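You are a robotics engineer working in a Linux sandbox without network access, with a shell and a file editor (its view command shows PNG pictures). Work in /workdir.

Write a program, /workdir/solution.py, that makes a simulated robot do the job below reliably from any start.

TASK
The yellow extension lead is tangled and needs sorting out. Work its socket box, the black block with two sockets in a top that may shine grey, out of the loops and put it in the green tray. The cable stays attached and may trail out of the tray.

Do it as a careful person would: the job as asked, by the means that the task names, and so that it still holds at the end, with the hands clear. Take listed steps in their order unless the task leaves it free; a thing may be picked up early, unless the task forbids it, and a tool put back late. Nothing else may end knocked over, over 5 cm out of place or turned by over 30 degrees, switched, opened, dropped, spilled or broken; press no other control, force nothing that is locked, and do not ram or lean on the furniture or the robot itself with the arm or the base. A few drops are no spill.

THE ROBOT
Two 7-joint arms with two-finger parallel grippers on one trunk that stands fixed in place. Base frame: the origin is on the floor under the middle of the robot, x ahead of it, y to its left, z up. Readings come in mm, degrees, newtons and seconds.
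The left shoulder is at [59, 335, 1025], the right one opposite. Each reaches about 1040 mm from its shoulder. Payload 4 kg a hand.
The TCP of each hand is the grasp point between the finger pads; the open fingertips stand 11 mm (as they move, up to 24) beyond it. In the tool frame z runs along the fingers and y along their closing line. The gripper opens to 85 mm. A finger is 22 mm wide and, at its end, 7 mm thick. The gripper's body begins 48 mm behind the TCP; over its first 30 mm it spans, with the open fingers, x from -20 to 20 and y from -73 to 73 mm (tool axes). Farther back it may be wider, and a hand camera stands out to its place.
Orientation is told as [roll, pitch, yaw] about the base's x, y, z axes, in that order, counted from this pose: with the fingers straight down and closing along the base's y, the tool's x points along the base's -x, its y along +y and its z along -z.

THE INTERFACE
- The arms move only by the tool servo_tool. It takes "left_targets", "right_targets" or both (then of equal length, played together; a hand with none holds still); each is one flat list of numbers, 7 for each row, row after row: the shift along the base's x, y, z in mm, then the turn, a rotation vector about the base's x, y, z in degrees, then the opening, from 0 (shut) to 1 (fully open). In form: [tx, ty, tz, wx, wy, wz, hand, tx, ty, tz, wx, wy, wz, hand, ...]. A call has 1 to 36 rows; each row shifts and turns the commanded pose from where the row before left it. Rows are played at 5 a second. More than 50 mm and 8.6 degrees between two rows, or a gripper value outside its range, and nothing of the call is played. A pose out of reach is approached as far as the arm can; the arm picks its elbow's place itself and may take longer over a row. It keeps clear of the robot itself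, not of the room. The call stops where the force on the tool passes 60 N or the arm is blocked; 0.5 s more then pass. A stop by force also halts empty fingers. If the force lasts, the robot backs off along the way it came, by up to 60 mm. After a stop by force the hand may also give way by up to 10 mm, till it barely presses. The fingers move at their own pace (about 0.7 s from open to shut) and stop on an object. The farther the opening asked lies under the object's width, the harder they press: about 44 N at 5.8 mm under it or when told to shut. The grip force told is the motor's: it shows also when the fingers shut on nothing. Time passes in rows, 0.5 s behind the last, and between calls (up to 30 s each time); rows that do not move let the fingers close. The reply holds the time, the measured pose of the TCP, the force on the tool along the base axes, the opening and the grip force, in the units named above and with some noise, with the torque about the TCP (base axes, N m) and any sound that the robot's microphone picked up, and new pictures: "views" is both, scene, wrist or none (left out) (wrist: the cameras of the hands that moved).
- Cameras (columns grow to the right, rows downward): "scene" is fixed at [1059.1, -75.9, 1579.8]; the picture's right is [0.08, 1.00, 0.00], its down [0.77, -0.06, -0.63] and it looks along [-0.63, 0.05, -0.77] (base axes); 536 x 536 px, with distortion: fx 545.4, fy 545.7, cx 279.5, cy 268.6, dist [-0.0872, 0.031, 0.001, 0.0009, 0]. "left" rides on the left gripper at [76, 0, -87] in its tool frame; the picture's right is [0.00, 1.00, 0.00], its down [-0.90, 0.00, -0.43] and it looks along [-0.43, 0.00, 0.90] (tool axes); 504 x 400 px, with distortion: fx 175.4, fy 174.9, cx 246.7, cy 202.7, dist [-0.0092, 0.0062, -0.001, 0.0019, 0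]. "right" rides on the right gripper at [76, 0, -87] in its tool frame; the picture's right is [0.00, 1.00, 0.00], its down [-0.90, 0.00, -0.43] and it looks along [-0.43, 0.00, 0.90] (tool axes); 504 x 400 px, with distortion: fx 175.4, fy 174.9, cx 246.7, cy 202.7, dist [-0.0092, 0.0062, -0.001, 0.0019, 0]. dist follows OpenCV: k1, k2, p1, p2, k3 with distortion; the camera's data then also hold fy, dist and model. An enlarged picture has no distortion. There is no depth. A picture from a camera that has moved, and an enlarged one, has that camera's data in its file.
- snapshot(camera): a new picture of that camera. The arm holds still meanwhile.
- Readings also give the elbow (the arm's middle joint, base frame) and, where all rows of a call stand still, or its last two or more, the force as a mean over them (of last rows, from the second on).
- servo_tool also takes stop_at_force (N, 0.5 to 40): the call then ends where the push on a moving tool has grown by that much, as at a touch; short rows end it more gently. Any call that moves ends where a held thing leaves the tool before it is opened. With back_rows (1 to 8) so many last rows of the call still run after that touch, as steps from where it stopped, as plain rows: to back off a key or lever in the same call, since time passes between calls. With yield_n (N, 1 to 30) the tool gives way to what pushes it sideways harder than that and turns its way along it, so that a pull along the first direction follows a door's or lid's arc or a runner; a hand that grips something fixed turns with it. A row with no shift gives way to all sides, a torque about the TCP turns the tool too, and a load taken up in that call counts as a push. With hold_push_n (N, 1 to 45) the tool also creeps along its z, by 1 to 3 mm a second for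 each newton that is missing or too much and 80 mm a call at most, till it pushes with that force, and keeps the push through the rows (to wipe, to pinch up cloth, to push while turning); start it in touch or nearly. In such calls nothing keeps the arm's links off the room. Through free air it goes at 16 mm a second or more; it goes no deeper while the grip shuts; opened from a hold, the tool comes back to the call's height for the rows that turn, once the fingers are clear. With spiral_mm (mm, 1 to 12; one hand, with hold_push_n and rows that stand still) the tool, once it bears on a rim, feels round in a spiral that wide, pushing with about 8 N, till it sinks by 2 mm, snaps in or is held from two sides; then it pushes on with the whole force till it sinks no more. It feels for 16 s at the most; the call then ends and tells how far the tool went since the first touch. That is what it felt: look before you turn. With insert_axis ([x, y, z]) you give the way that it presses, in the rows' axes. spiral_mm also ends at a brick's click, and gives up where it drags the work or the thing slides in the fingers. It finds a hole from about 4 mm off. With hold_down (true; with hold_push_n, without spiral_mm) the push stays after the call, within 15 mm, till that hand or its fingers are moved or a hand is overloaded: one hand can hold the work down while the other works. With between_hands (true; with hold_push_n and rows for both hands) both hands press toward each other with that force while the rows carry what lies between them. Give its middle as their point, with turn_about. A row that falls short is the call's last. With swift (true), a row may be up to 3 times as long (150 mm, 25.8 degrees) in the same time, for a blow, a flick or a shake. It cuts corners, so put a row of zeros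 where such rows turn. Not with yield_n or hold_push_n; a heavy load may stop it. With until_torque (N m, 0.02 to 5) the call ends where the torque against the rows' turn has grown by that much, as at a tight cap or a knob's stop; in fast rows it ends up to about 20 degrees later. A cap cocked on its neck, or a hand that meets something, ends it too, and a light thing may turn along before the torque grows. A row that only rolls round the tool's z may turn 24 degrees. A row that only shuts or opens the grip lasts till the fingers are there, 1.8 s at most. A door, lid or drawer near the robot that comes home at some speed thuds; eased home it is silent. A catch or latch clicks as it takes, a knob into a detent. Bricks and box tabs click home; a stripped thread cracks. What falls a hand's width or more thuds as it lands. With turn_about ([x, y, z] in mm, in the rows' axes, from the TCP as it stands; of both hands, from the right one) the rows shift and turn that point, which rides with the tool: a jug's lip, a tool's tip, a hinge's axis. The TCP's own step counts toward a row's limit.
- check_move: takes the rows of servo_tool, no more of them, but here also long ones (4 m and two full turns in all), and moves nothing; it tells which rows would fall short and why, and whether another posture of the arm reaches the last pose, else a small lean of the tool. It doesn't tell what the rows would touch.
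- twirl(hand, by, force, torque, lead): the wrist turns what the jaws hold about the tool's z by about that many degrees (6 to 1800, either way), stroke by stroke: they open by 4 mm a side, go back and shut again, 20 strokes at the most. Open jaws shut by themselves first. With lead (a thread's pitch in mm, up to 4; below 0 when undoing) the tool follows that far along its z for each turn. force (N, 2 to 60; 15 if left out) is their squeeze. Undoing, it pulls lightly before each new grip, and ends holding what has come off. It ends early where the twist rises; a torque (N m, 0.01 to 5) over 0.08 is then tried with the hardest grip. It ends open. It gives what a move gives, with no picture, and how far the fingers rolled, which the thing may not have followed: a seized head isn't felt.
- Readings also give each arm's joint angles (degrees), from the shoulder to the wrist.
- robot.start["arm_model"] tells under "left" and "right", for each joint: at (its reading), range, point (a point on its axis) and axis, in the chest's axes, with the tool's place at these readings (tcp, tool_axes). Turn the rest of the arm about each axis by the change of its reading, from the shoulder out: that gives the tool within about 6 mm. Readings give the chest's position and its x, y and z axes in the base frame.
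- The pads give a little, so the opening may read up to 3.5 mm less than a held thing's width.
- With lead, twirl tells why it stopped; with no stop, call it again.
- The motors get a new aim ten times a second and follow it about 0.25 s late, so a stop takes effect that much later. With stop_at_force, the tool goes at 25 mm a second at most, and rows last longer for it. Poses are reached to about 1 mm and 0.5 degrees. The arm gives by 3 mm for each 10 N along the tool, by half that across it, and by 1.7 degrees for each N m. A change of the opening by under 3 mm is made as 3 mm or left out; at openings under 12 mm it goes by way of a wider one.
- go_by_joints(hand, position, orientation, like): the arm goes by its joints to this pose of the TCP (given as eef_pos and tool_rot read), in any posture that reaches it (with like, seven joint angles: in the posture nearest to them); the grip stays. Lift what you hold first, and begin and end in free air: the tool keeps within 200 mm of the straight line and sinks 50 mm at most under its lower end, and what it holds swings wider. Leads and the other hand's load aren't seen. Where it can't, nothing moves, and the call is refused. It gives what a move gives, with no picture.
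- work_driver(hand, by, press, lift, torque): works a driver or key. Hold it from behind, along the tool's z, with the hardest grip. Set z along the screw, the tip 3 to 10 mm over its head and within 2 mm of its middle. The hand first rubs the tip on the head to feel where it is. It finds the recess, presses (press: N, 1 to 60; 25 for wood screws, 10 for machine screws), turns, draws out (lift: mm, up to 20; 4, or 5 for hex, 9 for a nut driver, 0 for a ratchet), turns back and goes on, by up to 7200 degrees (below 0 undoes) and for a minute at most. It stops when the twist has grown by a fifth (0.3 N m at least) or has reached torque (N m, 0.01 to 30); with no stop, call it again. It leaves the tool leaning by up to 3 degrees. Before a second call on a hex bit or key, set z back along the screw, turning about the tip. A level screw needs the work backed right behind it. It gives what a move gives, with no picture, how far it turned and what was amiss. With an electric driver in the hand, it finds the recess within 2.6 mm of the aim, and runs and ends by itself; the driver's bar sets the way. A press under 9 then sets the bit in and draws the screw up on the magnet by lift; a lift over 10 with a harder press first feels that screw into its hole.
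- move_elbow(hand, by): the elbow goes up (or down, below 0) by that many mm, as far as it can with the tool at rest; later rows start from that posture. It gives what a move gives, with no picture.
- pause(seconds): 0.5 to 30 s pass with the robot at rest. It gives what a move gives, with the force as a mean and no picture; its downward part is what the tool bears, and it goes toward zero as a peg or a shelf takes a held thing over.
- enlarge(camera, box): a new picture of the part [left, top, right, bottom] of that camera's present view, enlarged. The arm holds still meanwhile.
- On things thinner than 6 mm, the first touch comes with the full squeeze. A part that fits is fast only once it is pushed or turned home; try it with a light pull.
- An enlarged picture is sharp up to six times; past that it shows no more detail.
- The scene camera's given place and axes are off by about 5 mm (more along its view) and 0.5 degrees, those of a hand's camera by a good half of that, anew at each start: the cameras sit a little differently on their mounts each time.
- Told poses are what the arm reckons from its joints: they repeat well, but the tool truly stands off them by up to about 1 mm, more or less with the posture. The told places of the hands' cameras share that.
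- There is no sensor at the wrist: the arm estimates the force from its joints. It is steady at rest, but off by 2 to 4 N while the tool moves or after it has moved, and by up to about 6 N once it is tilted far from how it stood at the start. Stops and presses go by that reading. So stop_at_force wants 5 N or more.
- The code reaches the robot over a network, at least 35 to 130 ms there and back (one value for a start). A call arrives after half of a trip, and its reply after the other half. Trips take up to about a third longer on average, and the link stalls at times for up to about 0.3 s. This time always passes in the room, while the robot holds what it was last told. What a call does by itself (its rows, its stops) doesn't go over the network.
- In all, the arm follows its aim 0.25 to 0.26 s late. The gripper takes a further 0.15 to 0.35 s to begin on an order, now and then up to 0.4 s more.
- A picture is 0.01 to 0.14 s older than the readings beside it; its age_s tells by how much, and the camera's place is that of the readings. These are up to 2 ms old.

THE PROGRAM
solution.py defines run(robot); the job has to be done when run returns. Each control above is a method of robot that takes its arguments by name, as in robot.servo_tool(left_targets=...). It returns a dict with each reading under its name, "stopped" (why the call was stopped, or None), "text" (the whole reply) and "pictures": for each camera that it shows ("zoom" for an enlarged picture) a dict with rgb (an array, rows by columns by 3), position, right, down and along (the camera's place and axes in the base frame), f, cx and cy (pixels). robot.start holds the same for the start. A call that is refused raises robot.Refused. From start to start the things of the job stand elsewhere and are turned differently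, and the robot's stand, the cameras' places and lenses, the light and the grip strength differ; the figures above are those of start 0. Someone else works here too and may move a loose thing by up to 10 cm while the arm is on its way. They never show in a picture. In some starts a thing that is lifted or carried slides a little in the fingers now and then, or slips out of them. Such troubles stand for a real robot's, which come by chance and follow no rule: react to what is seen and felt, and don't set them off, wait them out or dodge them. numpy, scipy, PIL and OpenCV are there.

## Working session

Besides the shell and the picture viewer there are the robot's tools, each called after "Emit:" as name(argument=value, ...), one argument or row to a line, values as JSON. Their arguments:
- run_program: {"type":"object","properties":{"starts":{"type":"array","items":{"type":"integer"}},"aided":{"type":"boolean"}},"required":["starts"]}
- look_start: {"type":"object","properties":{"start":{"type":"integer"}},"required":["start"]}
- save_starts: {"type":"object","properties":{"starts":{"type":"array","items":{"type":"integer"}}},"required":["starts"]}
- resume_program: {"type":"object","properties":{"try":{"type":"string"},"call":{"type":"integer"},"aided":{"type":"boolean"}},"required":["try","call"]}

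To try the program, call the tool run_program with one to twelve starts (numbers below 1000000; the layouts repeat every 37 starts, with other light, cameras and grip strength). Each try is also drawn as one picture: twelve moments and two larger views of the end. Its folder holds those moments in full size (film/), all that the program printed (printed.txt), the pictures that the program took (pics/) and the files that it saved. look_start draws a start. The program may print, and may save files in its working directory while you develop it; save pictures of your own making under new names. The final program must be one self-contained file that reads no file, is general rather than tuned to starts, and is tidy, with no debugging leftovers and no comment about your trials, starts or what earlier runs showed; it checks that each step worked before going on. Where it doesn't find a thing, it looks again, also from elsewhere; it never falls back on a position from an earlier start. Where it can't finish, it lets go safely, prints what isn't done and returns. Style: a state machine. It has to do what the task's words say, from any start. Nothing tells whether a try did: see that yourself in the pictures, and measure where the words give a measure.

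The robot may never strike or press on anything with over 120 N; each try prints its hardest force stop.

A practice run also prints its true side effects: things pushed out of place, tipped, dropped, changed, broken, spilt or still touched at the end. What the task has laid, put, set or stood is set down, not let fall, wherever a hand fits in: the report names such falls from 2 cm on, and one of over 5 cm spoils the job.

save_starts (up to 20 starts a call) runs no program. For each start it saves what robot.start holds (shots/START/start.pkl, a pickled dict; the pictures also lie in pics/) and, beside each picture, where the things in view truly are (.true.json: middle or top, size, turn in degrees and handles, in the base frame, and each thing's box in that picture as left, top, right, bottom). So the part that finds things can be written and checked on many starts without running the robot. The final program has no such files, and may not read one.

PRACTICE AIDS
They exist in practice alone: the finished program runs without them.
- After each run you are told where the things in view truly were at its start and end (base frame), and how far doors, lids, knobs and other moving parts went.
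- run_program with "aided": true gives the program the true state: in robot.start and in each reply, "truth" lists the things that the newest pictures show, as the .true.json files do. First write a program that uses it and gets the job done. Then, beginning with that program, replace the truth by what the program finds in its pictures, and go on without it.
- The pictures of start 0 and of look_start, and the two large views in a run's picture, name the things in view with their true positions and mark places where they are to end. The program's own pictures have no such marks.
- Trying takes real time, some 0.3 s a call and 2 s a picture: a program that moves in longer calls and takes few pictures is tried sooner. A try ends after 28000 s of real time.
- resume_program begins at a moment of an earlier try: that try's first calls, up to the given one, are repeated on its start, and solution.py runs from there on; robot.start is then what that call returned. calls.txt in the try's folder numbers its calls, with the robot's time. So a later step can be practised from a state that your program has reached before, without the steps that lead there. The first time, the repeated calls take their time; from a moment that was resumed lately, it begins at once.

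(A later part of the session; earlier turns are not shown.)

```bash
cd /workdir && cat exp_head.py && cat solution.py && cat util.py mont.py && ls runs runs/*
```

```text
import numpy as np, pickle, time, cv2
from scipy.spatial.transform import Rotation as Rot
class X:
    def __init__(s,robot):
        s.robot=robot; s.last=robot.start; s.T={}; s.note(s.last,'right')
        s.grip={h:(1.0 if s.last[h+'_finger_force']<5 else 0.0) for h in('left','right')}
    def note(s,r,hand):
        s.last=r
        print(r['clock'],hand,r['stopped'],[r[hand+k] for k in ('_eef_pos','_tool_rot','_ft_force','_finger_gap','_finger_force','_joint angles')])
        for l in r['text'].split('\n'):
            if 'reach' in l or 'sound' in l: print(l)
        for t in r.get('truth',[]):
            o=s.T.get(t['name'])
            if o is None or any(o.get(k)!=t.get(k) for k in('centre','yaw','tilt')): print('    ',t['name'],t['centre'],t.get('yaw'),t.get('tilt'))
            s.T[t['name']]=t
    def move(s,hand,pos,rpy,grip=None,step=45,**kw):
        if grip is None: grip=s.grip[hand]
        s.grip[hand]=grip
        p0=np.array(s.last[hand+'_eef_pos']); R0=Rot.from_euler('xyz',s.last[hand+'_tool_rot'],degrees=True)
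        R=rpy if isinstance(rpy,Rot) else Rot.from_euler('xyz',rpy,degrees=True)
        w=(R*R0.inv()).as_rotvec(degrees=True)
        d=np.array(pos)-p0
        n=min(36,int(max(np.linalg.norm(d)/step,np.linalg.norm(w)/8))+1)
        r=s.robot.servo_tool(**{hand+'_targets':[float(x) for x in list(d/n)+list(w/n)+[grip]]*n},**kw)
        s.note(r,hand); return r
    def jaw(s,hand,g,**kw):
        s.grip[hand]=g
        r=s.robot.servo_tool(**{hand+'_targets':[0,0,0,0,0,0,g]*2},**kw); s.note(r,hand); return r
    def wait(s,hand,n=15,**kw):
        r=s.robot.servo_tool(**{hand+'_targets':[0,0,0,0,0,0,s.grip[hand]]*n},**kw); s.note(r,hand); return r
def ori(head,lean=0,flip=True):
    # heading of box nose; lean>0: wrist leans toward the cable end
    return Rot.from_euler('z',head,degrees=True)*Rot.from_euler('y',-lean,degrees=True)*Rot.from_euler('z',180 if flip else 0,degrees=True)
def U(a): return np.array([np.cos(np.radians(a)),np.sin(np.radians(a)),0])
import numpy as np, pickle, time, cv2
from scipy.spatial.transform import Rotation as Rot
class X:
    def __init__(s,robot):
        s.robot=robot; s.last=robot.start; s.T={}; s.note(s.last,'right')
        s.grip={h:(1.0 if s.last[h+'_finger_force']<5 else 0.0) for h in('left','right')}
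    def note(s,r,hand):
        s.last=r
        print(r['clock'],hand,r['stopped'],[r[hand+k] for k in ('_eef_pos','_tool_rot','_ft_force','_finger_gap','_finger_force','_joint angles')])
        for l in r['text'].split('\n'):
            if 'reach' in l or 'sound' in l: print(l)
        for t in r.get('truth',[]):
            o=s.T.get(t['name'])
            if o is None or any(o.get(k)!=t.get(k) for k in('centre','yaw','tilt')): print('    ',t['name'],t['centre'],t.get('yaw'),t.get('tilt'))
            s.T[t['name']]=t
    def move(s,hand,pos,rpy,grip=None,step=45,**kw):
        if grip is None: grip=s.grip[hand]
        s.grip[hand]=grip
        p0=np.array(s.last[hand+'_eef_pos']); R0=Rot.from_euler('xyz',s.last[hand+'_tool_rot'],degrees=True)
        R=rpy if isinstance(rpy,Rot) else Rot.from_euler('xyz',rpy,degrees=True)
        w=(R*R0.inv()).as_rotvec(degrees=True)
        d=np.array(pos)-p0
        n=min(36,int(max(np.linalg.norm(d)/step,np.linalg.norm(w)/8))+1)
        r=s.robot.servo_tool(**{hand+'_targets':[float(x) for x in list(d/n)+list(w/n)+[grip]]*n},**kw)
        s.note(r,hand); return r
    def jaw(s,hand,g,**kw):
        s.grip[hand]=g
        r=s.robot.servo_tool(**{hand+'_targets':[0,0,0,0,0,0,g]*2},**kw); s.note(r,hand); return r
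    def wait(s,hand,n=15,**kw):
        r=s.robot.servo_tool(**{hand+'_targets':[0,0,0,0,0,0,s.grip[hand]]*n},**kw); s.note(r,hand); return r
def ori(head,lean=0,flip=True):
    # heading of box nose; lean>0: wrist leans toward the cable end
    return Rot.from_euler('z',head,degrees=True)*Rot.from_euler('y',-lean,degrees=True)*Rot.from_euler('z',180 if flip else 0,degrees=True)
def U(a): return np.array([np.cos(np.radians(a)),np.sin(np.radians(a)),0])
def run(robot):
    x=X(robot); log=[]
    def views():
        b=x.T['black socket box']; c=np.array(b['centre']); h=60
        for a,s in((-130,30),(-30,-45),(70,30)):
            r=x.move('right',np.array([c[0],c[1],870])+U(h)*a+U(h+90)*s,ori(h,25),views='wrist'); log.append(r)
        r=x.move('right',[500,-100,1000],ori(20,25),views='both'); log.append(r)
    h=110
    x.move('right',[560,170,830],ori(h,36))
    for k in range(2):
        R=Rot.from_rotvec(U(h)*-58,degrees=True)*ori(h,36)
        x.move('right',[560,170,830],R)
        x.move('right',[560,170,775],R,step=10,stop_at_force=8,views='both')
        x.jaw('right',1)
        x.move('right',np.array([560,170,785])+R.apply([0,0,90]),R,step=15)
        x.move('right',[500,120,900],ori(70,25))
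        views()
        if k: break
        b=x.T['black socket box']; print(b); c=np.array(b['centre']); hh=b['yaw']+180
        x.move('right',c+[0,0,90],ori(hh,36))
        x.move('right',c+[0,0,14],ori(hh,36),step=10)
        x.jaw('right',0,views='wrist')
        x.move('right',c+[0,0,90],ori(hh,36),step=10)
    pickle.dump(log,open('log.pkl','wb'))
import json,numpy as np,cv2
def load(f):
    d=json.load(open(f.replace('.png','.json')))
    d={k:(np.array(v,float) if isinstance(v,list) else v) for k,v in d.items()}
    d['rgb']=cv2.imread(f)[...,::-1].copy(); return d
def proj(z,P):
    d=P-z['position']; w=d@z['along']; x=d@z['right']/w; y=d@z['down']/w
    if 'dist' in z:
        k1,k2,p1,p2,k3=z['dist']; r=x*x+y*y; k=1+k1*r+k2*r*r
        x,y=x*k+2*p1*x*y+p2*(r+2*x*x), y*k+p1*(r+2*y*y)+2*p2*x*y
    return (z['f']*x+z['cx']).astype('f4'),(z.get('fy',z['f'])*y+z['cy']).astype('f4')
import sys
from PIL import Image, ImageDraw
out=sys.argv[1]; cols=int(sys.argv[2]); w=int(sys.argv[3]); fs=sys.argv[4:]
ims=[Image.open(f).convert('RGB') for f in fs]
ims=[m.resize((w,int(m.height*w/m.width)),Image.LANCZOS) for m in ims]
h=max(m.height for m in ims); rows=(len(ims)+cols-1)//cols
W=Image.new('RGB',(w*cols,h*rows))
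for i,m in enumerate(ims):
    ImageDraw.Draw(m).text((3,3),fs[i].replace('runs/','')[-40:],fill=(255,255,0))
    W.paste(m,(i%cols*w,i//cols*h))
W.save(out)
runs:
002_start0
003_start0
004_start0
005_start3
006_start3
007_start3
008_start3
009_start3
010_start3

runs/002_start0:
calls.txt
film
film.png
pics
printed.txt
solution.py

runs/003_start0:
calls.txt
film
film.png
pics
printed.txt
solution.py

runs/004_start0:
calls.txt
film
film.png
pics
printed.txt
solution.py
zooms.pkl

runs/005_start3:
calls.txt
film
film.png
pics
printed.txt
solution.py

runs/006_start3:
calls.txt
film
film.png
pics
printed.txt
solution.py

runs/007_start3:
calls.txt
film
film.png
pics
printed.txt
solution.py

runs/008_start3:
calls.txt
film
film.png
pics
printed.txt
solution.py

runs/009_start3:
calls.txt
film
film.png
pics
printed.txt
solution.py

runs/010_start3:
calls.txt
film
film.png
log.pkl
pics
printed.txt
solution.py
```

```bash
cd /workdir && for r in 007 008 009 010; do echo == $r; ls runs/${r}_start3/pics | grep png | tr '\n' ' '; echo; sed -n '/^def run/,$p' runs/${r}_start3/solution.py; cat runs/${r}_start3/printed.txt | cut -c1-220; done
```

```text
== 007
000_left.png 000_right.png 000_scene.png 002_right.png 003_right.png 005_right.png 005_scene.png 006_right.png 006_scene.png 007_right.png 007_scene.png 008_right.png 008_scene.png 009_right.png 009_scene.png 010_right.png 010_scene.png 012_right.png 012_scene.png 015_right.png 016_right.png 016_scene.png 017_scene.png 018_scene.png 019_scene.png 020_scene.png 021_scene.png 022_scene.png 023_scene.png 024_scene.png 
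def run(robot):
    x=X(robot)
    c=np.array(x.T['black socket box']['centre'])
    u=U(23); v=U(113); g=c+[0,0,6]
    def P(a,b,z): return np.array([c[0],c[1],z])+a*u+b*v
    def O(yaw,lean): return Rot.from_rotvec(-lean*v,degrees=True)*Rot.from_euler('z',yaw,degrees=True)
    x.move('left',[420,520,1050],[0,0,-60])
    x.move('right',P(-78,-52,860),O(-85,0),grip=0.6,views='wrist')
    x.move('right',P(-78,-52,776),O(-85,0),step=12,views='wrist')
    x.jaw('right',0,views='both')
    x.move('right',P(-75,-52,825),O(-85,0),step=8,views='both')
    x.move('right',P(20,-40,835),O(-80,10),step=10,views='both')
    x.move('right',P(115,-25,825),O(-75,20),step=10,views='both')
    x.move('right',P(110,-25,772),O(-75,20),step=10,views='both')
    x.jaw('right',0.4,views='both')
    x.move('right',P(95,-25,850),O(-75,25),step=10)
    x.move('right',g-u*70+[0,0,110],ori(23,25),grip=1,views='both')
    b=x.T['black socket box']; h=b['yaw']+180; g=np.array(b['centre'])+[0,0,6]
    x.move('right',g+[0,0,60],ori(h,30))
    x.move('right',g,ori(h,30),step=10)
    x.jaw('right',0,views='wrist')
    x.move('right',g-u*20+[0,0,100],ori(23,30),step=8,views='both')
    x.move('right',g+[-20,60,110],ori(70,30),step=15,views='scene')
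    x.move('right',g+[-30,150,90],ori(100,30),step=15,views='scene')
    x.move('right',[640,60,830],ori(100,30),step=15,views='scene')
    x.move('right',[580,180,830],ori(100,30),step=15,views='scene')
    x.move('right',[540,300,830],ori(90,35),step=15,views='scene')
    x.move('right',[500,420,830],ori(80,45),step=15,views='scene')
    x.move('right',[450,510,850],ori(70,60),step=15,views='scene')
    x.move('right',[500,420,830],ori(80,45),step=15,views='scene')
0.0 right None [[523.4, -146.4, 1017.2], [0.3, 0.0, 0.0], [0.0, 0.0, 0.0], 85.1, 0.2, [-1.6, 32.6, -40.3, 75.1, 20.6, 79.4, 142.1]]
     black socket box [733.0, -224.0, 754.0] -157.0 178
     pale green tray [474.0, 431.0, 742.0] -73.0 0
     cream plug of the power strip [736.0, 465.0, 743.0] -139.0 92
     long orange lead [772.0, -283.0, 730.0] None None
2.0 left None [[452.0, 448.5, 1039.5], [0.1, -0.1, -42.6], [-1.2, 1.4, 0.0], 85.1, 0.1, [-55.3, 66.2, -120.0, 89.4, 63.5, 117.4, 175.4]]
left hand out of reach, approached as far as the arm can: row 6 (row 6: joint 6, 7 at its end (1 is at the shoulder); short by 11.0 mm and 2.0 degrees)
4.7 right None [[681.8, -302.7, 859.1], [-0.3, 0.2, -85.1], [-1.3, 0.6, 0.7], 51.1, 0.1, [-4.1, 53.1, -15.2, 59.1, 12.8, 69.6, 85.2]]
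     white plug of the long lead [930.0, -246.0, 745.0] -28.0 90
6.7 right None [[681.7, -301.7, 776.1], [0.1, -0.1, -84.9], [-0.8, -0.4, 0.8], 51.1, 0.1, [-3.9, 58.5, -14.3, 64.0, 14.3, 58.9, 83.9]]
8.7 right None [[681.4, -302.0, 776.4], [-0.1, -0.1, -84.8], [-1.9, -0.1, 1.1], 9.2, 45.4, [-3.9, 58.6, -14.3, 63.7, 14.3, 59.4, 84.1]]
     black socket box [734.0, -224.0, 754.0] -156.0 178
     long orange lead [773.0, -283.0, 730.0] None None
10.8 right None [[684.5, -301.0, 824.9], [0.2, -0.3, -85.2], [0.2, -0.8, 0.3], 9.2, 45.6, [-3.8, 55.3, -14.8, 61.2, 13.7, 64.8, 84.2]]
     black socket box [734.0, -224.0, 754.0] -156.0 179
     long orange lead [773.0, -283.0, 736.0] None None
     piece of coconut husk [1105.0, -381.0, 704.0] -90.0 0
13.4 right None [[767.7, -253.1, 834.2], [10.0, 2.8, -79.7], [-2.1, -1.3, -1.0], 9.2, 45.8, [-1.7, 60.6, -17.7, 49.0, 13.5, 62.2, 88.9]]
     black socket box [734.0, -224.0, 754.0] -157.0 179
     long orange lead [783.0, -274.0, 736.0] None None
     white plug of the long lead [930.0, -247.0, 745.0] -28.0 90
     roll of black tape [1105.0, -86.0, 705.0] -90.0 0
16.0 right None [[848.0, -202.0, 825.7], [19.7, 2.6, -74.7], [-2.3, -1.9, -0.7], 9.2, 45.7, [2.5, 69.0, -18.9, 34.1, 14.2, 59.0, 93.1]]
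     long orange lead [792.0, -265.0, 736.0] None None
     white plug of the long lead [931.0, -247.0, 745.0] -28.0 91
     white power strip [891.0, 217.0, 740.0] -82.0 0
17.9 right None [[844.5, -204.7, 773.2], [20.0, 2.7, -74.4], [-0.7, -2.1, 0.7], 9.2, 45.4, [1.6, 71.3, -18.6, 39.2, 14.7, 51.5, 93.1]]
     black socket box [733.0, -224.0, 754.0] -157.0 178
     long orange lead [790.0, -267.0, 731.0] None None
     white plug of the long lead [931.0, -247.0, 745.0] -27.0 92
19.5 right None [[844.0, -204.2, 772.4], [20.0, 2.7, -74.4], [-1.6, 0.3, -0.2], 34.0, 0.9, [1.7, 71.3, -18.6, 39.3, 14.7, 51.5, 93.0]]
     white plug of the long lead [931.0, -247.0, 745.0] -28.0 91
21.7 right None [[830.4, -209.4, 850.0], [24.7, 3.5, -74.2], [-1.1, 0.3, -2.2], 34.0, 0.1, [-1.4, 60.7, -20.4, 51.2, 14.1, 46.1, 92.3]]
     black socket box [734.0, -224.0, 754.0] -157.0 179
     long orange lead [790.0, -268.0, 738.0] None None
24.4 right None [[668.3, -251.2, 868.7], [0.1, 25.1, -157.1], [0.2, 0.7, 2.2], 85.1, 0.1, [-0.3, 37.5, -5.3, 94.6, -11.7, 24.7, 29.2]]
     black socket box [733.0, -225.0, 754.0] -157.0 177
     long orange lead [782.0, -271.0, 731.0] None None
     white plug of the long lead [932.0, -248.0, 745.0] -28.0 92
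25.6 right None [[733.7, -225.5, 819.5], [-0.2, 29.5, -156.7], [-1.4, 0.5, -0.5], 85.1, 0.1, [-0.1, 48.1, -7.9, 86.5, -12.4, 18.2, 30.5]]
27.4 right None [[736.8, -218.8, 775.8], [-0.8, 31.0, -157.2], [-2.3, 3.9, 18.1], 86.6, 4.3, [-1.7, 53.1, -10.9, 87.7, -12.3, 10.9, 31.8]]
     black socket box [734.0, -224.0, 753.0] -157.0 179
29.4 right stopped in row 1 (right hand): the held thing left the tool; the commanded pose is now the measured one [[737.2, -218.0, 780.5], [-1.7, 31.9, -157.3], [-2.8, 0.7, 3.7], 72.2, 46.0, [-3.3, 52.9, -12.9, 88.1, -1
     black socket box [735.0, -222.0, 754.0] -157.0 176
     long orange lead [782.0, -270.0, 732.0] None None
32.2 right None [[714.7, -232.5, 858.2], [0.4, 29.8, -156.9], [2.2, 1.8, -2.4], 67.3, 45.8, [-0.4, 42.3, -7.6, 90.1, -11.4, 19.8, 28.8]]
     black socket box [712.0, -236.0, 828.0] -160.0 168
     long orange lead [777.0, -274.0, 745.0] None None
     white plug of the long lead [931.0, -248.0, 745.0] -28.0 91
34.1 right None [[712.7, -165.3, 869.7], [0.2, 29.8, -110.2], [-0.7, -1.3, -3.1], 67.3, 46.0, [-12.6, 54.7, -31.4, 68.0, -2.2, 48.5, 67.2]]
     black socket box [713.0, -169.0, 839.0] -113.0 168
     long orange lead [781.0, -263.0, 748.0] None None
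     white plug of the long lead [930.0, -247.0, 745.0] -28.0 91
36.1 right None [[703.0, -74.8, 850.1], [-0.2, 30.0, -80.1], [-1.3, -4.7, -3.9], 67.3, 45.3, [-1.8, 68.0, -36.2, 42.3, 3.4, 72.6, 86.0]]
     black socket box [705.0, -78.0, 820.0] -82.0 168
     long orange lead [781.0, -241.0, 744.0] None None
     white plug of the long lead [930.0, -246.0, 745.0] -28.0 91
     grey and orange lead of the power strip [896.0, 284.0, 735.0] None None
38.8 right None [[640.2, 59.4, 830.6], [0.2, 30.0, -79.6], [2.3, -2.1, -1.2], 66.2, 44.0, [8.5, 65.3, -35.3, 53.4, 3.0, 58.6, 76.1]]
     black socket box [642.0, 56.0, 799.0] -82.0 168
     long orange lead [755.0, -191.0, 736.0] None None
     grey and orange lead of the power strip [890.0, 285.0, 735.0] None None
     white plug of the long lead [922.0, -237.0, 743.0] -27.0 86
41.2 right None [[580.7, 180.6, 830.0], [0.3, 29.9, -79.8], [0.3, -2.2, -1.6], 66.2, 45.1, [21.2, 65.1, -33.1, 52.8, 3.1, 53.2, 65.4]]
     black socket box [582.0, 177.0, 798.0] -82.0 168
     grey and orange lead of the power strip [883.0, 289.0, 735.0] None None
     long orange lead [732.0, -142.0, 735.0] None None
43.8 right None [[538.8, 300.3, 828.8], [-0.3, 35.3, -90.0], [-0.1, -2.5, -2.4], 66.2, 44.3, [32.6, 66.5, -29.8, 51.4, 0.7, 41.2, 50.0]]
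     black socket box [540.0, 299.0, 796.0] -92.0 173
     pale green tray [416.0, 500.0, 742.0] -67.0 0
     grey and orange lead of the power strip [877.0, 292.0, 736.0] None None
     long orange lead [703.0, -82.0, 734.0] None None
46.2 right None [[501.5, 419.6, 830.8], [0.4, 44.5, -99.7], [-1.1, -4.1, -2.2], 66.2, 44.6, [44.9, 69.4, -24.1, 48.1, -1.5, 25.1, 35.6]]
     black socket box [504.0, 424.0, 799.0] -102.0 174
     pale green tray [380.0, 561.0, 742.0] -52.0 0
     grey and orange lead of the power strip [873.0, 295.0, 736.0] None None
48.3 right None [[450.0, 509.7, 849.0], [-0.2, 59.9, -110.1], [-0.3, -5.2, -3.1], 66.2, 44.4, [57.7, 70.5, -14.1, 52.6, -7.9, -1.7, 23.1]]
     black socket box [455.0, 521.0, 819.0] -112.0 160
     pale green tray [358.0, 592.0, 742.0] -48.0 0
50.3 right None [[498.5, 421.1, 830.6], [-0.9, 45.4, -100.8], [-2.5, 1.1, -2.6], 66.2, 44.5, [44.0, 69.7, -26.1, 49.0, -0.3, 24.0, 35.0]]
     black socket box [500.0, 426.0, 799.0] -102.0 174
     grey and orange lead of the power strip [867.0, 303.0, 736.0] None None
     long orange lead [647.0, 21.0, 729.0] None None
== 008
008_right.png 008_scene.png 009_right.png 010_right.png 012_right.png 013_right.png 014_right.png 016_right.png 016_scene.png 020_right.png 022_right.png 022_scene.png 023_right.png 023_scene.png 024_right.png 024_scene.png 025_scene.png 026_scene.png 027_scene.png 028_scene.png 029_scene.png 030_scene.png 031_scene.png 032_scene.png 
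def run(robot):
    x=X(robot)
    c=np.array([733,-224,754])
    u=U(23); v=U(113); g=c+[0,0,6]
    def P(a,b,z): return np.array([c[0],c[1],z])+a*u+b*v
    def O(yaw,lean): return Rot.from_rotvec(-lean*v,degrees=True)*Rot.from_euler('z',yaw,degrees=True)
    x.move('right',P(150,-50,825),O(-70,20),step=10,views='wrist')
    x.move('right',P(105,-56,765),O(-67,15),step=10,views='wrist')
    x.jaw('right',0.4,views='wrist')
    x.move('right',P(85,-56,760),O(-67,15),grip=1,step=10,views='wrist')
    x.move('right',P(60,-56,850),O(-67,15),step=10,views='wrist')
    x.move('right',g-u*70+[0,0,110],ori(23,25),grip=1,views='both')
    b=x.T['black socket box']; h=b['yaw']+180; g=np.array(b['centre'])+[0,0,6]; u=U(h)
    x.move('right',g-u*50+[0,0,60],ori(h,40))
    x.move('right',g-u*50+[0,0,4],ori(h,40),step=10)
    x.move('right',g-u*10,ori(h,40),step=10)
    x.jaw('right',0,views='wrist')
    x.move('right',g-u*30+[0,0,45],ori(23,0),step=8,views='both')
    x.move('right',g-u*40+[0,0,100],ori(23,0),step=8,views='both')
    x.move('right',g-u*20+[0,0,120],ori(23,40),step=8,views='both')
    x.move('right',g+[-20,60,110],ori(70,40),step=15,views='scene')
    x.move('right',g+[-30,150,90],ori(100,40),step=15,views='scene')
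    x.move('right',[640,60,830],ori(100,40),step=15,views='scene')
    x.move('right',[580,180,830],ori(100,40),step=15,views='scene')
    x.move('right',[540,300,830],ori(90,40),step=15,views='scene')
    x.move('right',[500,420,830],ori(80,45),step=15,views='scene')
    x.move('right',[450,510,850],ori(70,60),step=15,views='scene')
    x.move('right',[500,420,830],ori(80,45),step=15,views='scene')
13.4 right None [[767.7, -253.1, 834.4], [10.0, 2.8, -79.7], [-2.1, -1.3, -1.0], 9.2, 45.5, [-1.7, 60.6, -17.7, 49.0, 13.5, 62.2, 88.9]]
     black socket box [734.0, -224.0, 754.0] -157.0 179
     pale green tray [474.0, 431.0, 742.0] -73.0 0
     long orange lead [783.0, -274.0, 736.0] None None
     white plug of the long lead [930.0, -247.0, 745.0] -28.0 90
     piece of coconut husk [1105.0, -381.0, 704.0] -90.0 0
     roll of black tape [1105.0, -86.0, 705.0] -90.0 0
     cream plug of the power strip [736.0, 465.0, 743.0] -139.0 92
17.9 right None [[880.2, -214.0, 826.0], [19.4, 0.9, -70.8], [-1.2, -1.8, -0.3], 9.2, 45.4, [5.8, 82.1, -17.5, 2.3, 12.2, 77.0, 102.9]]
right hand out of reach, approached as far as the arm can: row 14 (row 14: joint 4 at its end (1 is at the shoulder); short by 11.0 mm and 1.0 degrees)
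     white plug of the long lead [931.0, -247.0, 745.0] -28.0 90
     long orange lead [794.0, -270.0, 737.0] None None
     white power strip [891.0, 217.0, 740.0] -82.0 0
20.1 right None [[852.6, -234.4, 766.6], [15.3, 0.4, -66.9], [-2.1, 0.1, 4.1], 8.9, 45.5, [2.1, 78.4, -17.6, 21.3, 12.8, 66.5, 105.9]]
     black socket box [733.0, -224.0, 754.0] -157.0 178
     long orange lead [792.0, -272.0, 730.0] None None
     white plug of the long lead [932.0, -249.0, 745.0] -27.0 94
21.7 right None [[852.7, -234.3, 765.9], [15.0, 0.0, -66.9], [-0.8, 1.1, 3.7], 34.0, 0.1, [2.4, 78.6, -17.3, 20.8, 13.1, 66.9, 105.6]]
     long orange lead [793.0, -273.0, 730.0] None None
     white plug of the long lead [933.0, -250.0, 745.0] -27.0 94
     cream plug of the power strip [736.0, 465.0, 743.0] -139.0 93
24.1 right None [[832.9, -242.8, 758.2], [14.9, 0.0, -66.9], [0.4, 2.1, -0.3], 85.1, 0.0, [0.3, 73.8, -17.3, 34.1, 13.5, 59.1, 104.4]]
     black socket box [720.0, -229.0, 754.0] -156.0 175
     long orange lead [789.0, -275.0, 729.0] None None
     white plug of the long lead [933.0, -249.0, 745.0] -28.0 92
26.7 right None [[809.0, -252.3, 850.2], [14.9, 0.0, -66.9], [0.3, 0.4, 0.5], 85.1, 0.0, [-1.5, 63.3, -18.2, 40.9, 13.0, 63.0, 103.8]]
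     black socket box [717.0, -230.0, 754.0] -157.0 174
     long orange lead [790.0, -275.0, 729.0] None None
     white plug of the long lead [934.0, -250.0, 745.0] -27.0 93
     cream plug of the power strip [736.0, 465.0, 742.0] -139.0 93
29.7 right None [[668.9, -251.1, 870.6], [0.1, 25.1, -157.5], [-3.0, 1.2, -1.4], 85.1, 0.0, [1.0, 37.3, -3.5, 94.6, -13.7, 24.8, 30.3]]
30.9 right None [[671.4, -248.6, 819.7], [0.4, 40.1, -156.5], [-0.1, 1.4, -0.6], 85.1, 0.0, [-18.3, 46.5, -27.8, 109.6, -13.3, -9.7, 42.2]]
32.7 right None [[670.7, -250.6, 763.4], [-0.1, 39.6, -157.3], [-0.8, 0.7, -0.7], 85.1, 0.1, [-19.3, 54.7, -29.3, 109.4, -13.9, -16.4, 46.3]]
34.2 right None [[707.8, -234.0, 759.6], [-0.2, 40.1, -157.0], [-2.7, 0.2, 0.3], 85.1, 0.1, [-15.4, 56.6, -27.0, 102.1, -15.1, -12.4, 46.0]]
36.3 right None [[707.6, -234.1, 759.6], [-0.2, 40.1, -157.0], [-2.7, 0.2, 0.6], 66.2, 44.8, [-15.4, 56.6, -27.0, 102.1, -15.1, -12.4, 46.0]]
38.3 right None [[689.3, -241.4, 805.2], [-0.1, 0.1, -156.9], [-1.1, -0.7, -1.3], 66.2, 45.3, [12.9, 57.1, 11.8, 59.5, -11.1, 64.3, 21.6]]
     black socket box [693.0, -240.0, 794.0] -157.0 146
     long orange lead [787.0, -275.0, 736.0] None None
     white plug of the long lead [934.0, -250.0, 745.0] -28.0 93
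40.3 right None [[680.6, -246.3, 859.9], [-0.1, 0.2, -157.0], [-0.3, -0.7, -3.6], 66.2, 45.3, [12.7, 52.2, 11.9, 59.4, -10.2, 69.1, 21.4]]
     black socket box [684.0, -245.0, 849.0] -157.0 146
     long orange lead [781.0, -276.0, 739.0] None None
42.0 right None [[697.8, -237.6, 879.8], [0.2, 39.5, -157.1], [-2.3, -0.3, -1.7], 65.9, 45.7, [-10.9, 39.2, -19.5, 102.3, -30.1, 3.4, 51.9]]
     black socket box [707.0, -233.0, 874.0] -157.0 175
     long orange lead [783.0, -276.0, 736.0] None None
43.8 right None [[697.4, -169.6, 870.3], [0.3, 40.3, -109.7], [0.5, -0.9, -1.9], 65.9, 44.6, [-22.3, 56.2, -38.8, 77.1, -10.4, 40.0, 79.6]]
     black socket box [700.0, -160.0, 864.0] -110.0 171
     long orange lead [789.0, -276.0, 731.0] None None
45.8 right None [[687.2, -80.1, 849.6], [-0.3, 40.0, -80.2], [1.2, -2.6, -3.2], 65.9, 44.7, [-8.3, 68.9, -39.4, 49.1, -3.9, 68.8, 92.7]]
     black socket box [685.0, -70.0, 844.0] -80.0 171
     long orange lead [794.0, -268.0, 731.0] None None
     white plug of the long lead [934.0, -250.0, 745.0] -27.0 93
     grey and orange lead of the power strip [897.0, 280.0, 734.0] None None
48.4 right None [[640.3, 59.9, 830.1], [-0.2, 40.0, -80.3], [-1.5, -2.0, -3.3], 65.9, 44.5, [2.8, 67.9, -39.0, 56.6, -4.8, 54.8, 84.7]]
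     black socket box [638.0, 70.0, 824.0] -80.0 171
     long orange lead [792.0, -256.0, 730.0] None None
     white plug of the long lead [933.0, -249.0, 745.0] -28.0 92
50.8 right None [[579.6, 179.7, 830.5], [0.4, 39.7, -79.5], [-2.8, -1.9, -2.0], 65.9, 45.3, [14.8, 66.4, -37.5, 59.2, -5.1, 45.9, 75.9]]
     black socket box [577.0, 190.0, 824.0] -80.0 171
53.3 right None [[540.0, 300.0, 828.7], [0.1, 40.2, -90.1], [-1.1, -1.6, -2.3], 65.9, 44.7, [30.0, 65.8, -30.2, 57.1, -6.7, 34.0, 57.7]]
     black socket box [540.0, 310.0, 823.0] -90.0 171
55.7 right None [[501.6, 419.5, 830.0], [0.1, 45.0, -99.7], [-2.3, -1.2, -3.2], 65.9, 44.5, [45.6, 69.0, -21.0, 48.6, -8.5, 24.7, 40.4]]
     black socket box [503.0, 430.0, 825.0] -100.0 166
57.8 right None [[448.3, 510.8, 850.0], [-0.8, 59.9, -110.6], [-0.6, -1.5, -3.2], 65.9, 44.1, [57.6, 70.5, -14.5, 52.4, -14.5, -1.4, 29.7]]
     black socket box [452.0, 522.0, 848.0] -110.0 151
60.8 right None [[500.0, 418.7, 831.1], [0.1, 45.4, -100.0], [-2.2, -1.9, -4.6], 65.9, 44.8, [45.2, 68.7, -22.1, 49.8, -7.1, 23.5, 39.4]]
     black socket box [502.0, 430.0, 826.0] -100.0 166
== 009
038_scene.png 039_right.png 039_scene.png 041_right.png 041_scene.png 042_right.png 043_right.png 043_scene.png 046_right.png 046_scene.png 047_left.png 047_scene.png 
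def run(robot):
    x=X(robot)
    t=np.array([474,431,0.]); h=92
    p=t+U(107)*25-U(h)*10
    x.move('right',p+[0,0,820],ori(h,40),step=15,views='both')
    x.move('right',p+[0,0,790],ori(h,38),step=15)
    x.move('right',p+[0,0,735],ori(h,36),step=5,stop_at_force=8,views='both')
    x.jaw('right',1,views='wrist')
    x.move('right',p-U(h)*60+[0,0,880],ori(h,40),step=15,views='both')
    x.wait('right',25)
    x.move('right',[500,0,950],ori(70,30),views='both')
    x.move('left',[480,330,900],ori(100,15),views='both')
60.0 right None [[500.7, 418.6, 829.5], [0.1, 45.5, -100.0], [-1.7, -0.7, -1.2], 65.9, 44.4, [45.0, 68.9, -22.3, 49.9, -7.0, 23.2, 39.6]]
     black socket box [502.0, 427.0, 819.0] -100.0 168
     pale green tray [474.0, 431.0, 742.0] -73.0 0
     cream plug of the power strip [736.0, 465.0, 742.0] -139.0 93
     grey and orange lead of the power strip [897.0, 280.0, 734.0] None None
61.3 right None [[467.9, 445.0, 820.4], [-0.3, 39.9, -88.2], [0.4, -0.7, -2.9], 65.9, 44.9, [49.3, 76.5, -23.5, 28.8, -4.7, 45.2, 45.5]]
     black socket box [467.0, 453.0, 809.0] -88.0 174
62.5 right None [[465.9, 445.1, 791.0], [0.3, 37.7, -88.0], [-2.0, -1.3, 0.4], 65.9, 44.6, [50.8, 79.2, -21.9, 25.9, -3.7, 46.3, 44.4]]
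     black socket box [466.0, 453.0, 780.0] -88.0 176
65.1 right stopped in row 10 (right hand): the force on the tool changed by as much as was asked; the commanded pose now lies on the row's line, as far along as the tool got [[466.4, 445.1, 756.4], [0.5, 35.8, -87.8], [-
     black socket box [466.0, 452.0, 745.0] -88.0 179
     pale green tray [475.0, 429.0, 742.0] -73.0 0
66.7 right None [[466.5, 445.7, 755.3], [0.0, 36.4, -88.1], [-1.2, -0.2, 0.2], 85.1, 0.0, [51.8, 83.5, -21.4, 21.2, -3.5, 47.7, 44.7]]
     black socket box [468.0, 456.0, 754.0] -90.0 172
     pale green tray [475.0, 428.0, 742.0] -73.0 0
69.2 right None [[470.1, 384.3, 880.6], [0.4, 40.3, -87.7], [-2.0, -1.0, -1.2], 85.1, 0.0, [41.8, 63.6, -26.3, 49.3, -5.4, 38.9, 47.8]]
74.8 right None [[470.4, 384.4, 880.2], [0.4, 40.3, -87.7], [-1.4, -0.5, -0.6], 85.1, 0.0, [41.9, 63.7, -26.3, 49.2, -5.3, 38.9, 47.8]]
77.2 right None [[498.7, 0.2, 951.0], [-0.3, 30.1, -110.0], [-1.4, -1.0, -1.8], 85.1, 0.1, [4.2, 28.3, -30.2, 101.1, -11.3, 31.4, 50.1]]
     long orange lead [780.0, -227.0, 728.0] None None
78.0 left None [[453.7, 433.0, 1024.2], [0.7, 1.4, -46.3], [-0.9, 0.6, 1.1], 85.1, 0.0, [-52.4, 67.6, -119.2, 91.8, 64.6, 117.5, 175.2]]
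left hand out of reach, approached as far as the arm can: row 1 (row 1: joint 6, 7 at its end (1 is at the shoulder); short by 9.0 mm and 3.0 degrees)
== 010
039_scene.png 042_right.png 042_scene.png 047_right.png 048_right.png 049_right.png 050_right.png 050_scene.png 054_right.png 058_right.png 058_scene.png 063_right.png 064_right.png 065_right.png 066_right.png 066_scene.png 
def run(robot):
    x=X(robot); log=[]
    def views():
        b=x.T['black socket box']; c=np.array(b['centre']); h=60
        for a,s in((-130,30),(-30,-45),(70,30)):
            r=x.move('right',np.array([c[0],c[1],870])+U(h)*a+U(h+90)*s,ori(h,25),views='wrist'); log.append(r)
        r=x.move('right',[500,-100,1000],ori(20,25),views='both'); log.append(r)
    h=110
    x.move('right',[560,170,830],ori(h,36))
    for k in range(2):
        R=Rot.from_rotvec(U(h)*-58,degrees=True)*ori(h,36)
        x.move('right',[560,170,830],R)
        x.move('right',[560,170,775],R,step=10,stop_at_force=8,views='both')
        x.jaw('right',1)
        x.move('right',np.array([560,170,785])+R.apply([0,0,90]),R,step=15)
        x.move('right',[500,120,900],ori(70,25))
        views()
        if k: break
        b=x.T['black socket box']; print(b); c=np.array(b['centre']); hh=b['yaw']+180
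        x.move('right',c+[0,0,90],ori(hh,36))
        x.move('right',c+[0,0,14],ori(hh,36),step=10)
        x.jaw('right',0,views='wrist')
        x.move('right',c+[0,0,90],ori(hh,36),step=10)
    pickle.dump(log,open('log.pkl','wb'))
60.0 right None [[500.7, 418.6, 829.5], [0.1, 45.5, -100.0], [-1.7, -0.7, -1.2], 65.9, 45.0, [45.0, 68.9, -22.3, 49.9, -7.1, 23.2, 39.6]]
     black socket box [502.0, 429.0, 825.0] -100.0 169
     pale green tray [474.0, 431.0, 742.0] -73.0 0
     cream plug of the power strip [736.0, 465.0, 742.0] -139.0 93
     grey and orange lead of the power strip [897.0, 280.0, 734.0] None None
61.9 right None [[560.7, 170.1, 831.1], [0.0, 35.7, -70.2], [-0.7, -2.1, -0.6], 65.9, 44.8, [17.0, 66.9, -36.9, 54.0, -1.7, 56.2, 79.6]]
     black socket box [557.0, 178.0, 821.0] -70.0 175
     white power strip [891.0, 217.0, 740.0] -82.0 0
     grey and orange lead of the power strip [898.0, 279.0, 735.0] None None
64.3 right None [[558.8, 170.2, 829.6], [62.9, 18.1, -38.6], [-1.3, -1.1, -4.7], 65.9, 44.4, [10.6, 64.4, -38.3, 105.6, 13.8, -36.3, 102.7]]
     black socket box [563.0, 182.0, 824.0] -66.0 122
     grey and orange lead of the power strip [898.0, 279.0, 736.0] None None
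67.8 right None [[560.4, 170.7, 776.1], [63.5, 18.1, -38.2], [-2.6, -0.8, -3.5], 65.9, 44.8, [11.4, 71.7, -36.3, 103.2, 18.2, -40.7, 103.0]]
     black socket box [565.0, 183.0, 771.0] -66.0 122
     grey and orange lead of the power strip [900.0, 279.0, 735.0] None None
69.4 right None [[560.4, 170.7, 776.2], [63.5, 18.1, -38.2], [-0.7, 1.1, -2.6], 85.1, 0.0, [11.4, 71.7, -36.3, 103.2, 18.2, -40.7, 103.0]]
     black socket box [598.0, 171.0, 740.0] -97.0 180
     grey and orange lead of the power strip [899.0, 279.0, 735.0] None None
71.3 right None [[520.1, 99.2, 823.2], [63.5, 18.1, -38.3], [-2.0, -0.5, -2.3], 85.1, 0.0, [3.5, 63.7, -37.3, 119.2, 19.6, -46.0, 103.4]]
     long orange lead [789.0, -239.0, 728.0] None None
73.9 right None [[500.0, 119.8, 899.6], [-0.8, 25.0, -110.2], [0.7, 0.1, -0.2], 85.1, 0.0, [45.2, 37.5, 10.1, 87.5, -32.7, 38.4, 54.6]]
75.6 right None [[506.1, 73.9, 870.1], [0.4, 25.1, -119.8], [0.3, 1.0, -0.1], 85.1, 0.1, [44.5, 36.2, 10.9, 97.2, -35.3, 27.8, 51.9]]
77.5 right None [[622.1, 123.1, 872.0], [0.0, 25.1, -119.9], [-0.5, 2.5, -0.4], 85.1, 0.0, [41.0, 50.1, 13.9, 67.7, -31.5, 43.9, 45.3]]
78.7 right None [[607.9, 246.5, 868.6], [0.0, 24.6, -120.1], [-1.0, 0.2, -0.9], 85.1, 0.1, [49.7, 61.0, 18.0, 44.7, -27.8, 53.8, 28.1]]
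81.8 right None [[499.6, -99.8, 1000.3], [-0.1, 25.3, -159.9], [-0.7, 0.1, -0.8], 85.1, 0.0, [66.3, 15.0, 45.3, 108.2, -15.1, 36.4, 6.0]]
{'name': 'black socket box', 'centre': [598.0, 171.0, 740.0], 'size': [142.0, 66.0, 40.0], 'yaw': -97.0, 'tilt': 180, 'foot_top_z': [720.0, 760.0]}
84.1 right None [[598.4, 172.1, 829.7], [-0.1, 35.6, -97.2], [-1.2, -1.8, -2.6], 85.1, 0.0, [30.4, 56.4, -3.2, 68.1, -40.8, 39.3, 79.8]]
87.1 right None [[597.8, 170.3, 753.5], [-0.1, 36.2, -97.2], [-1.0, -0.9, -0.2], 85.1, 0.1, [27.5, 63.5, -8.4, 69.5, -42.7, 31.4, 86.9]]
89.1 right None [[597.9, 170.1, 753.5], [-0.1, 36.2, -96.8], [-2.1, -0.3, 0.1], 65.9, 45.2, [27.5, 63.6, -8.5, 69.3, -42.5, 31.7, 87.1]]
91.4 right None [[598.1, 170.4, 830.3], [0.4, 36.1, -96.9], [-0.6, -0.3, -3.1], 65.5, 45.1, [29.8, 56.0, -4.0, 69.3, -41.3, 38.0, 81.0]]
     black socket box [598.0, 172.0, 791.0] -97.0 180
94.0 right stopped in row 8 (right hand): the held thing left the tool; the commanded pose is now the measured one [[559.4, 170.3, 830.7], [63.3, 18.1, -38.4], [0.0, -2.0, -1.5], 14.4, 0.8, [2.2, 73.4, -54.6, 105.3, 0.1,
     black socket box [625.0, 186.0, 740.0] -102.0 180
96.8 right None [[559.9, 169.4, 774.8], [63.2, 18.1, -38.5], [-2.2, -0.4, -1.5], 0.0, 35.5, [2.4, 81.1, -53.1, 103.1, 6.0, -37.3, 130.1]]
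98.5 right None [[559.8, 169.4, 775.1], [63.2, 18.1, -38.5], [-2.4, -0.7, -1.4], 85.1, 0.1, [2.4, 81.1, -53.0, 103.1, 6.0, -37.2, 130.0]]
100.5 right None [[520.2, 99.4, 823.7], [63.2, 18.1, -38.5], [-0.4, -0.8, -3.3], 85.1, 0.0, [-6.3, 74.1, -54.8, 118.8, 5.3, -42.0, 130.3]]
     long orange lead [790.0, -240.0, 728.0] None None
103.5 right None [[499.7, 120.5, 899.2], [0.0, 25.3, -110.1], [-1.9, 0.2, -0.7], 85.1, 0.1, [57.8, 39.5, 30.5, 88.7, -49.8, 44.1, 66.4]]
104.5 right None [[535.2, 89.0, 870.7], [-0.4, 24.9, -120.1], [-2.3, -0.4, -1.7], 85.1, 0.1, [55.1, 42.0, 31.1, 90.3, -52.7, 39.9, 63.2]]
105.8 right None [[648.6, 136.7, 869.0], [0.2, 24.7, -119.8], [-1.4, -1.5, -1.7], 85.1, 0.1, [48.2, 56.9, 34.3, 59.1, -49.9, 54.5, 51.8]]
107.2 right None [[633.6, 262.2, 869.1], [0.1, 25.0, -120.0], [-0.4, -0.1, -1.0], 85.1, 0.1, [51.5, 68.1, 36.2, 32.1, -45.7, 63.2, 30.2]]
110.0 right None [[498.6, -100.3, 1000.4], [-0.1, 25.4, -160.0], [0.4, -0.9, -0.5], 85.1, 0.1, [81.1, 20.5, 67.5, 108.8, -30.8, 40.3, 20.6]]
```

View /workdir/start0/pics/000_scene.png

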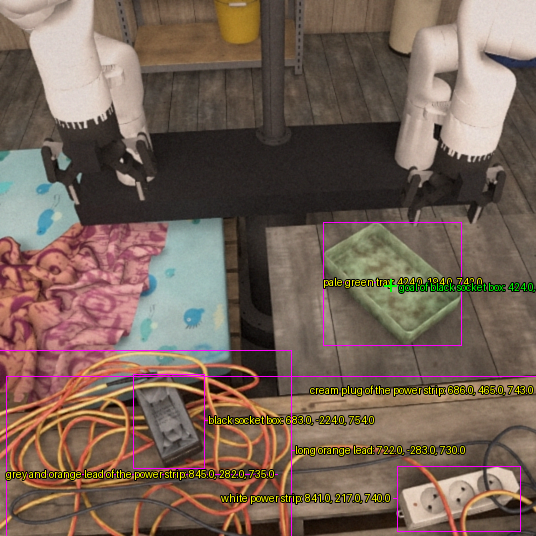

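```bash
cd /workdir && ls runs/002_start0/pics runs/003_start0/pics runs/004_start0/pics runs/005_start3/pics runs/006_start3/pics | grep -E 'png|:' | tr '\n' ' '; python mont.py pics/m.png 3 504 runs/007_start3/pics/002_right.png runs/007_start3/pics/003_right.png runs/007_start3/pics/006_right.png runs/008_start3/pics/010_right.png runs/008_start3/pics/014_right.png runs/008_start3/pics/016_right.png runs/008_start3/pics/020_right.png runs/009_start3/pics/039_right.png runs/009_start3/pics/043_right.png
```

```text
runs/002_start0/pics: 000_left.png 000_right.png 000_scene.png 001_right.png 001_scene.png 002_zoom.png 003_right.png 004_zoom.png 005_right.png 006_zoom.png 007_right.png 009_zoom.png 011_right.png 012_zoom.png runs/003_start0/pics: 000_left.png 000_right.png 000_scene.png 004_right.png 004_scene.png 006_right.png 007_right.png 007_scene.png 008_right.png 008_scene.png 009_right.png 009_scene.png 010_right.png 010_scene.png 011_right.png 011_scene.png 012_right.png 012_scene.png 013_right.png 013_scene.png 016_right.png 016_scene.png runs/004_start0/pics: 000_left.png 000_right.png 000_scene.png 001_right.png 002_zoom.png 003_zoom.png 004_zoom.png 005_zoom.png 006_zoom.png 007_zoom.png 008_right.png 009_zoom.png 010_zoom.png 011_zoom.png 012_zoom.png 013_zoom.png 014_zoom.png runs/005_start3/pics: 000_left.png 000_right.png 000_scene.png 006_right.png 006_scene.png 008_right.png 008_scene.png 009_right.png 009_scene.png 010_right.png 010_scene.png 011_scene.png 012_scene.png 013_scene.png 014_scene.png 015_scene.png 016_scene.png 017_scene.png 018_scene.png 020_right.png 020_scene.png 021_right.png 021_scene.png runs/006_start3/pics: 000_left.png 000_right.png 000_scene.png 003_right.png 005_right.png 006_right.png 006_scene.png 007_right.png 008_right.png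 010_right.png 010_scene.png 011_right.png 011_scene.png 012_right.png 012_scene.png 013_right.png 013_scene.png 014_right.png 014_scene.png 015_scene.png 016_scene.png 017_scene.png 018_scene.png 019_scene.png 020_scene.png 021_scene.png 022_scene.png 
```

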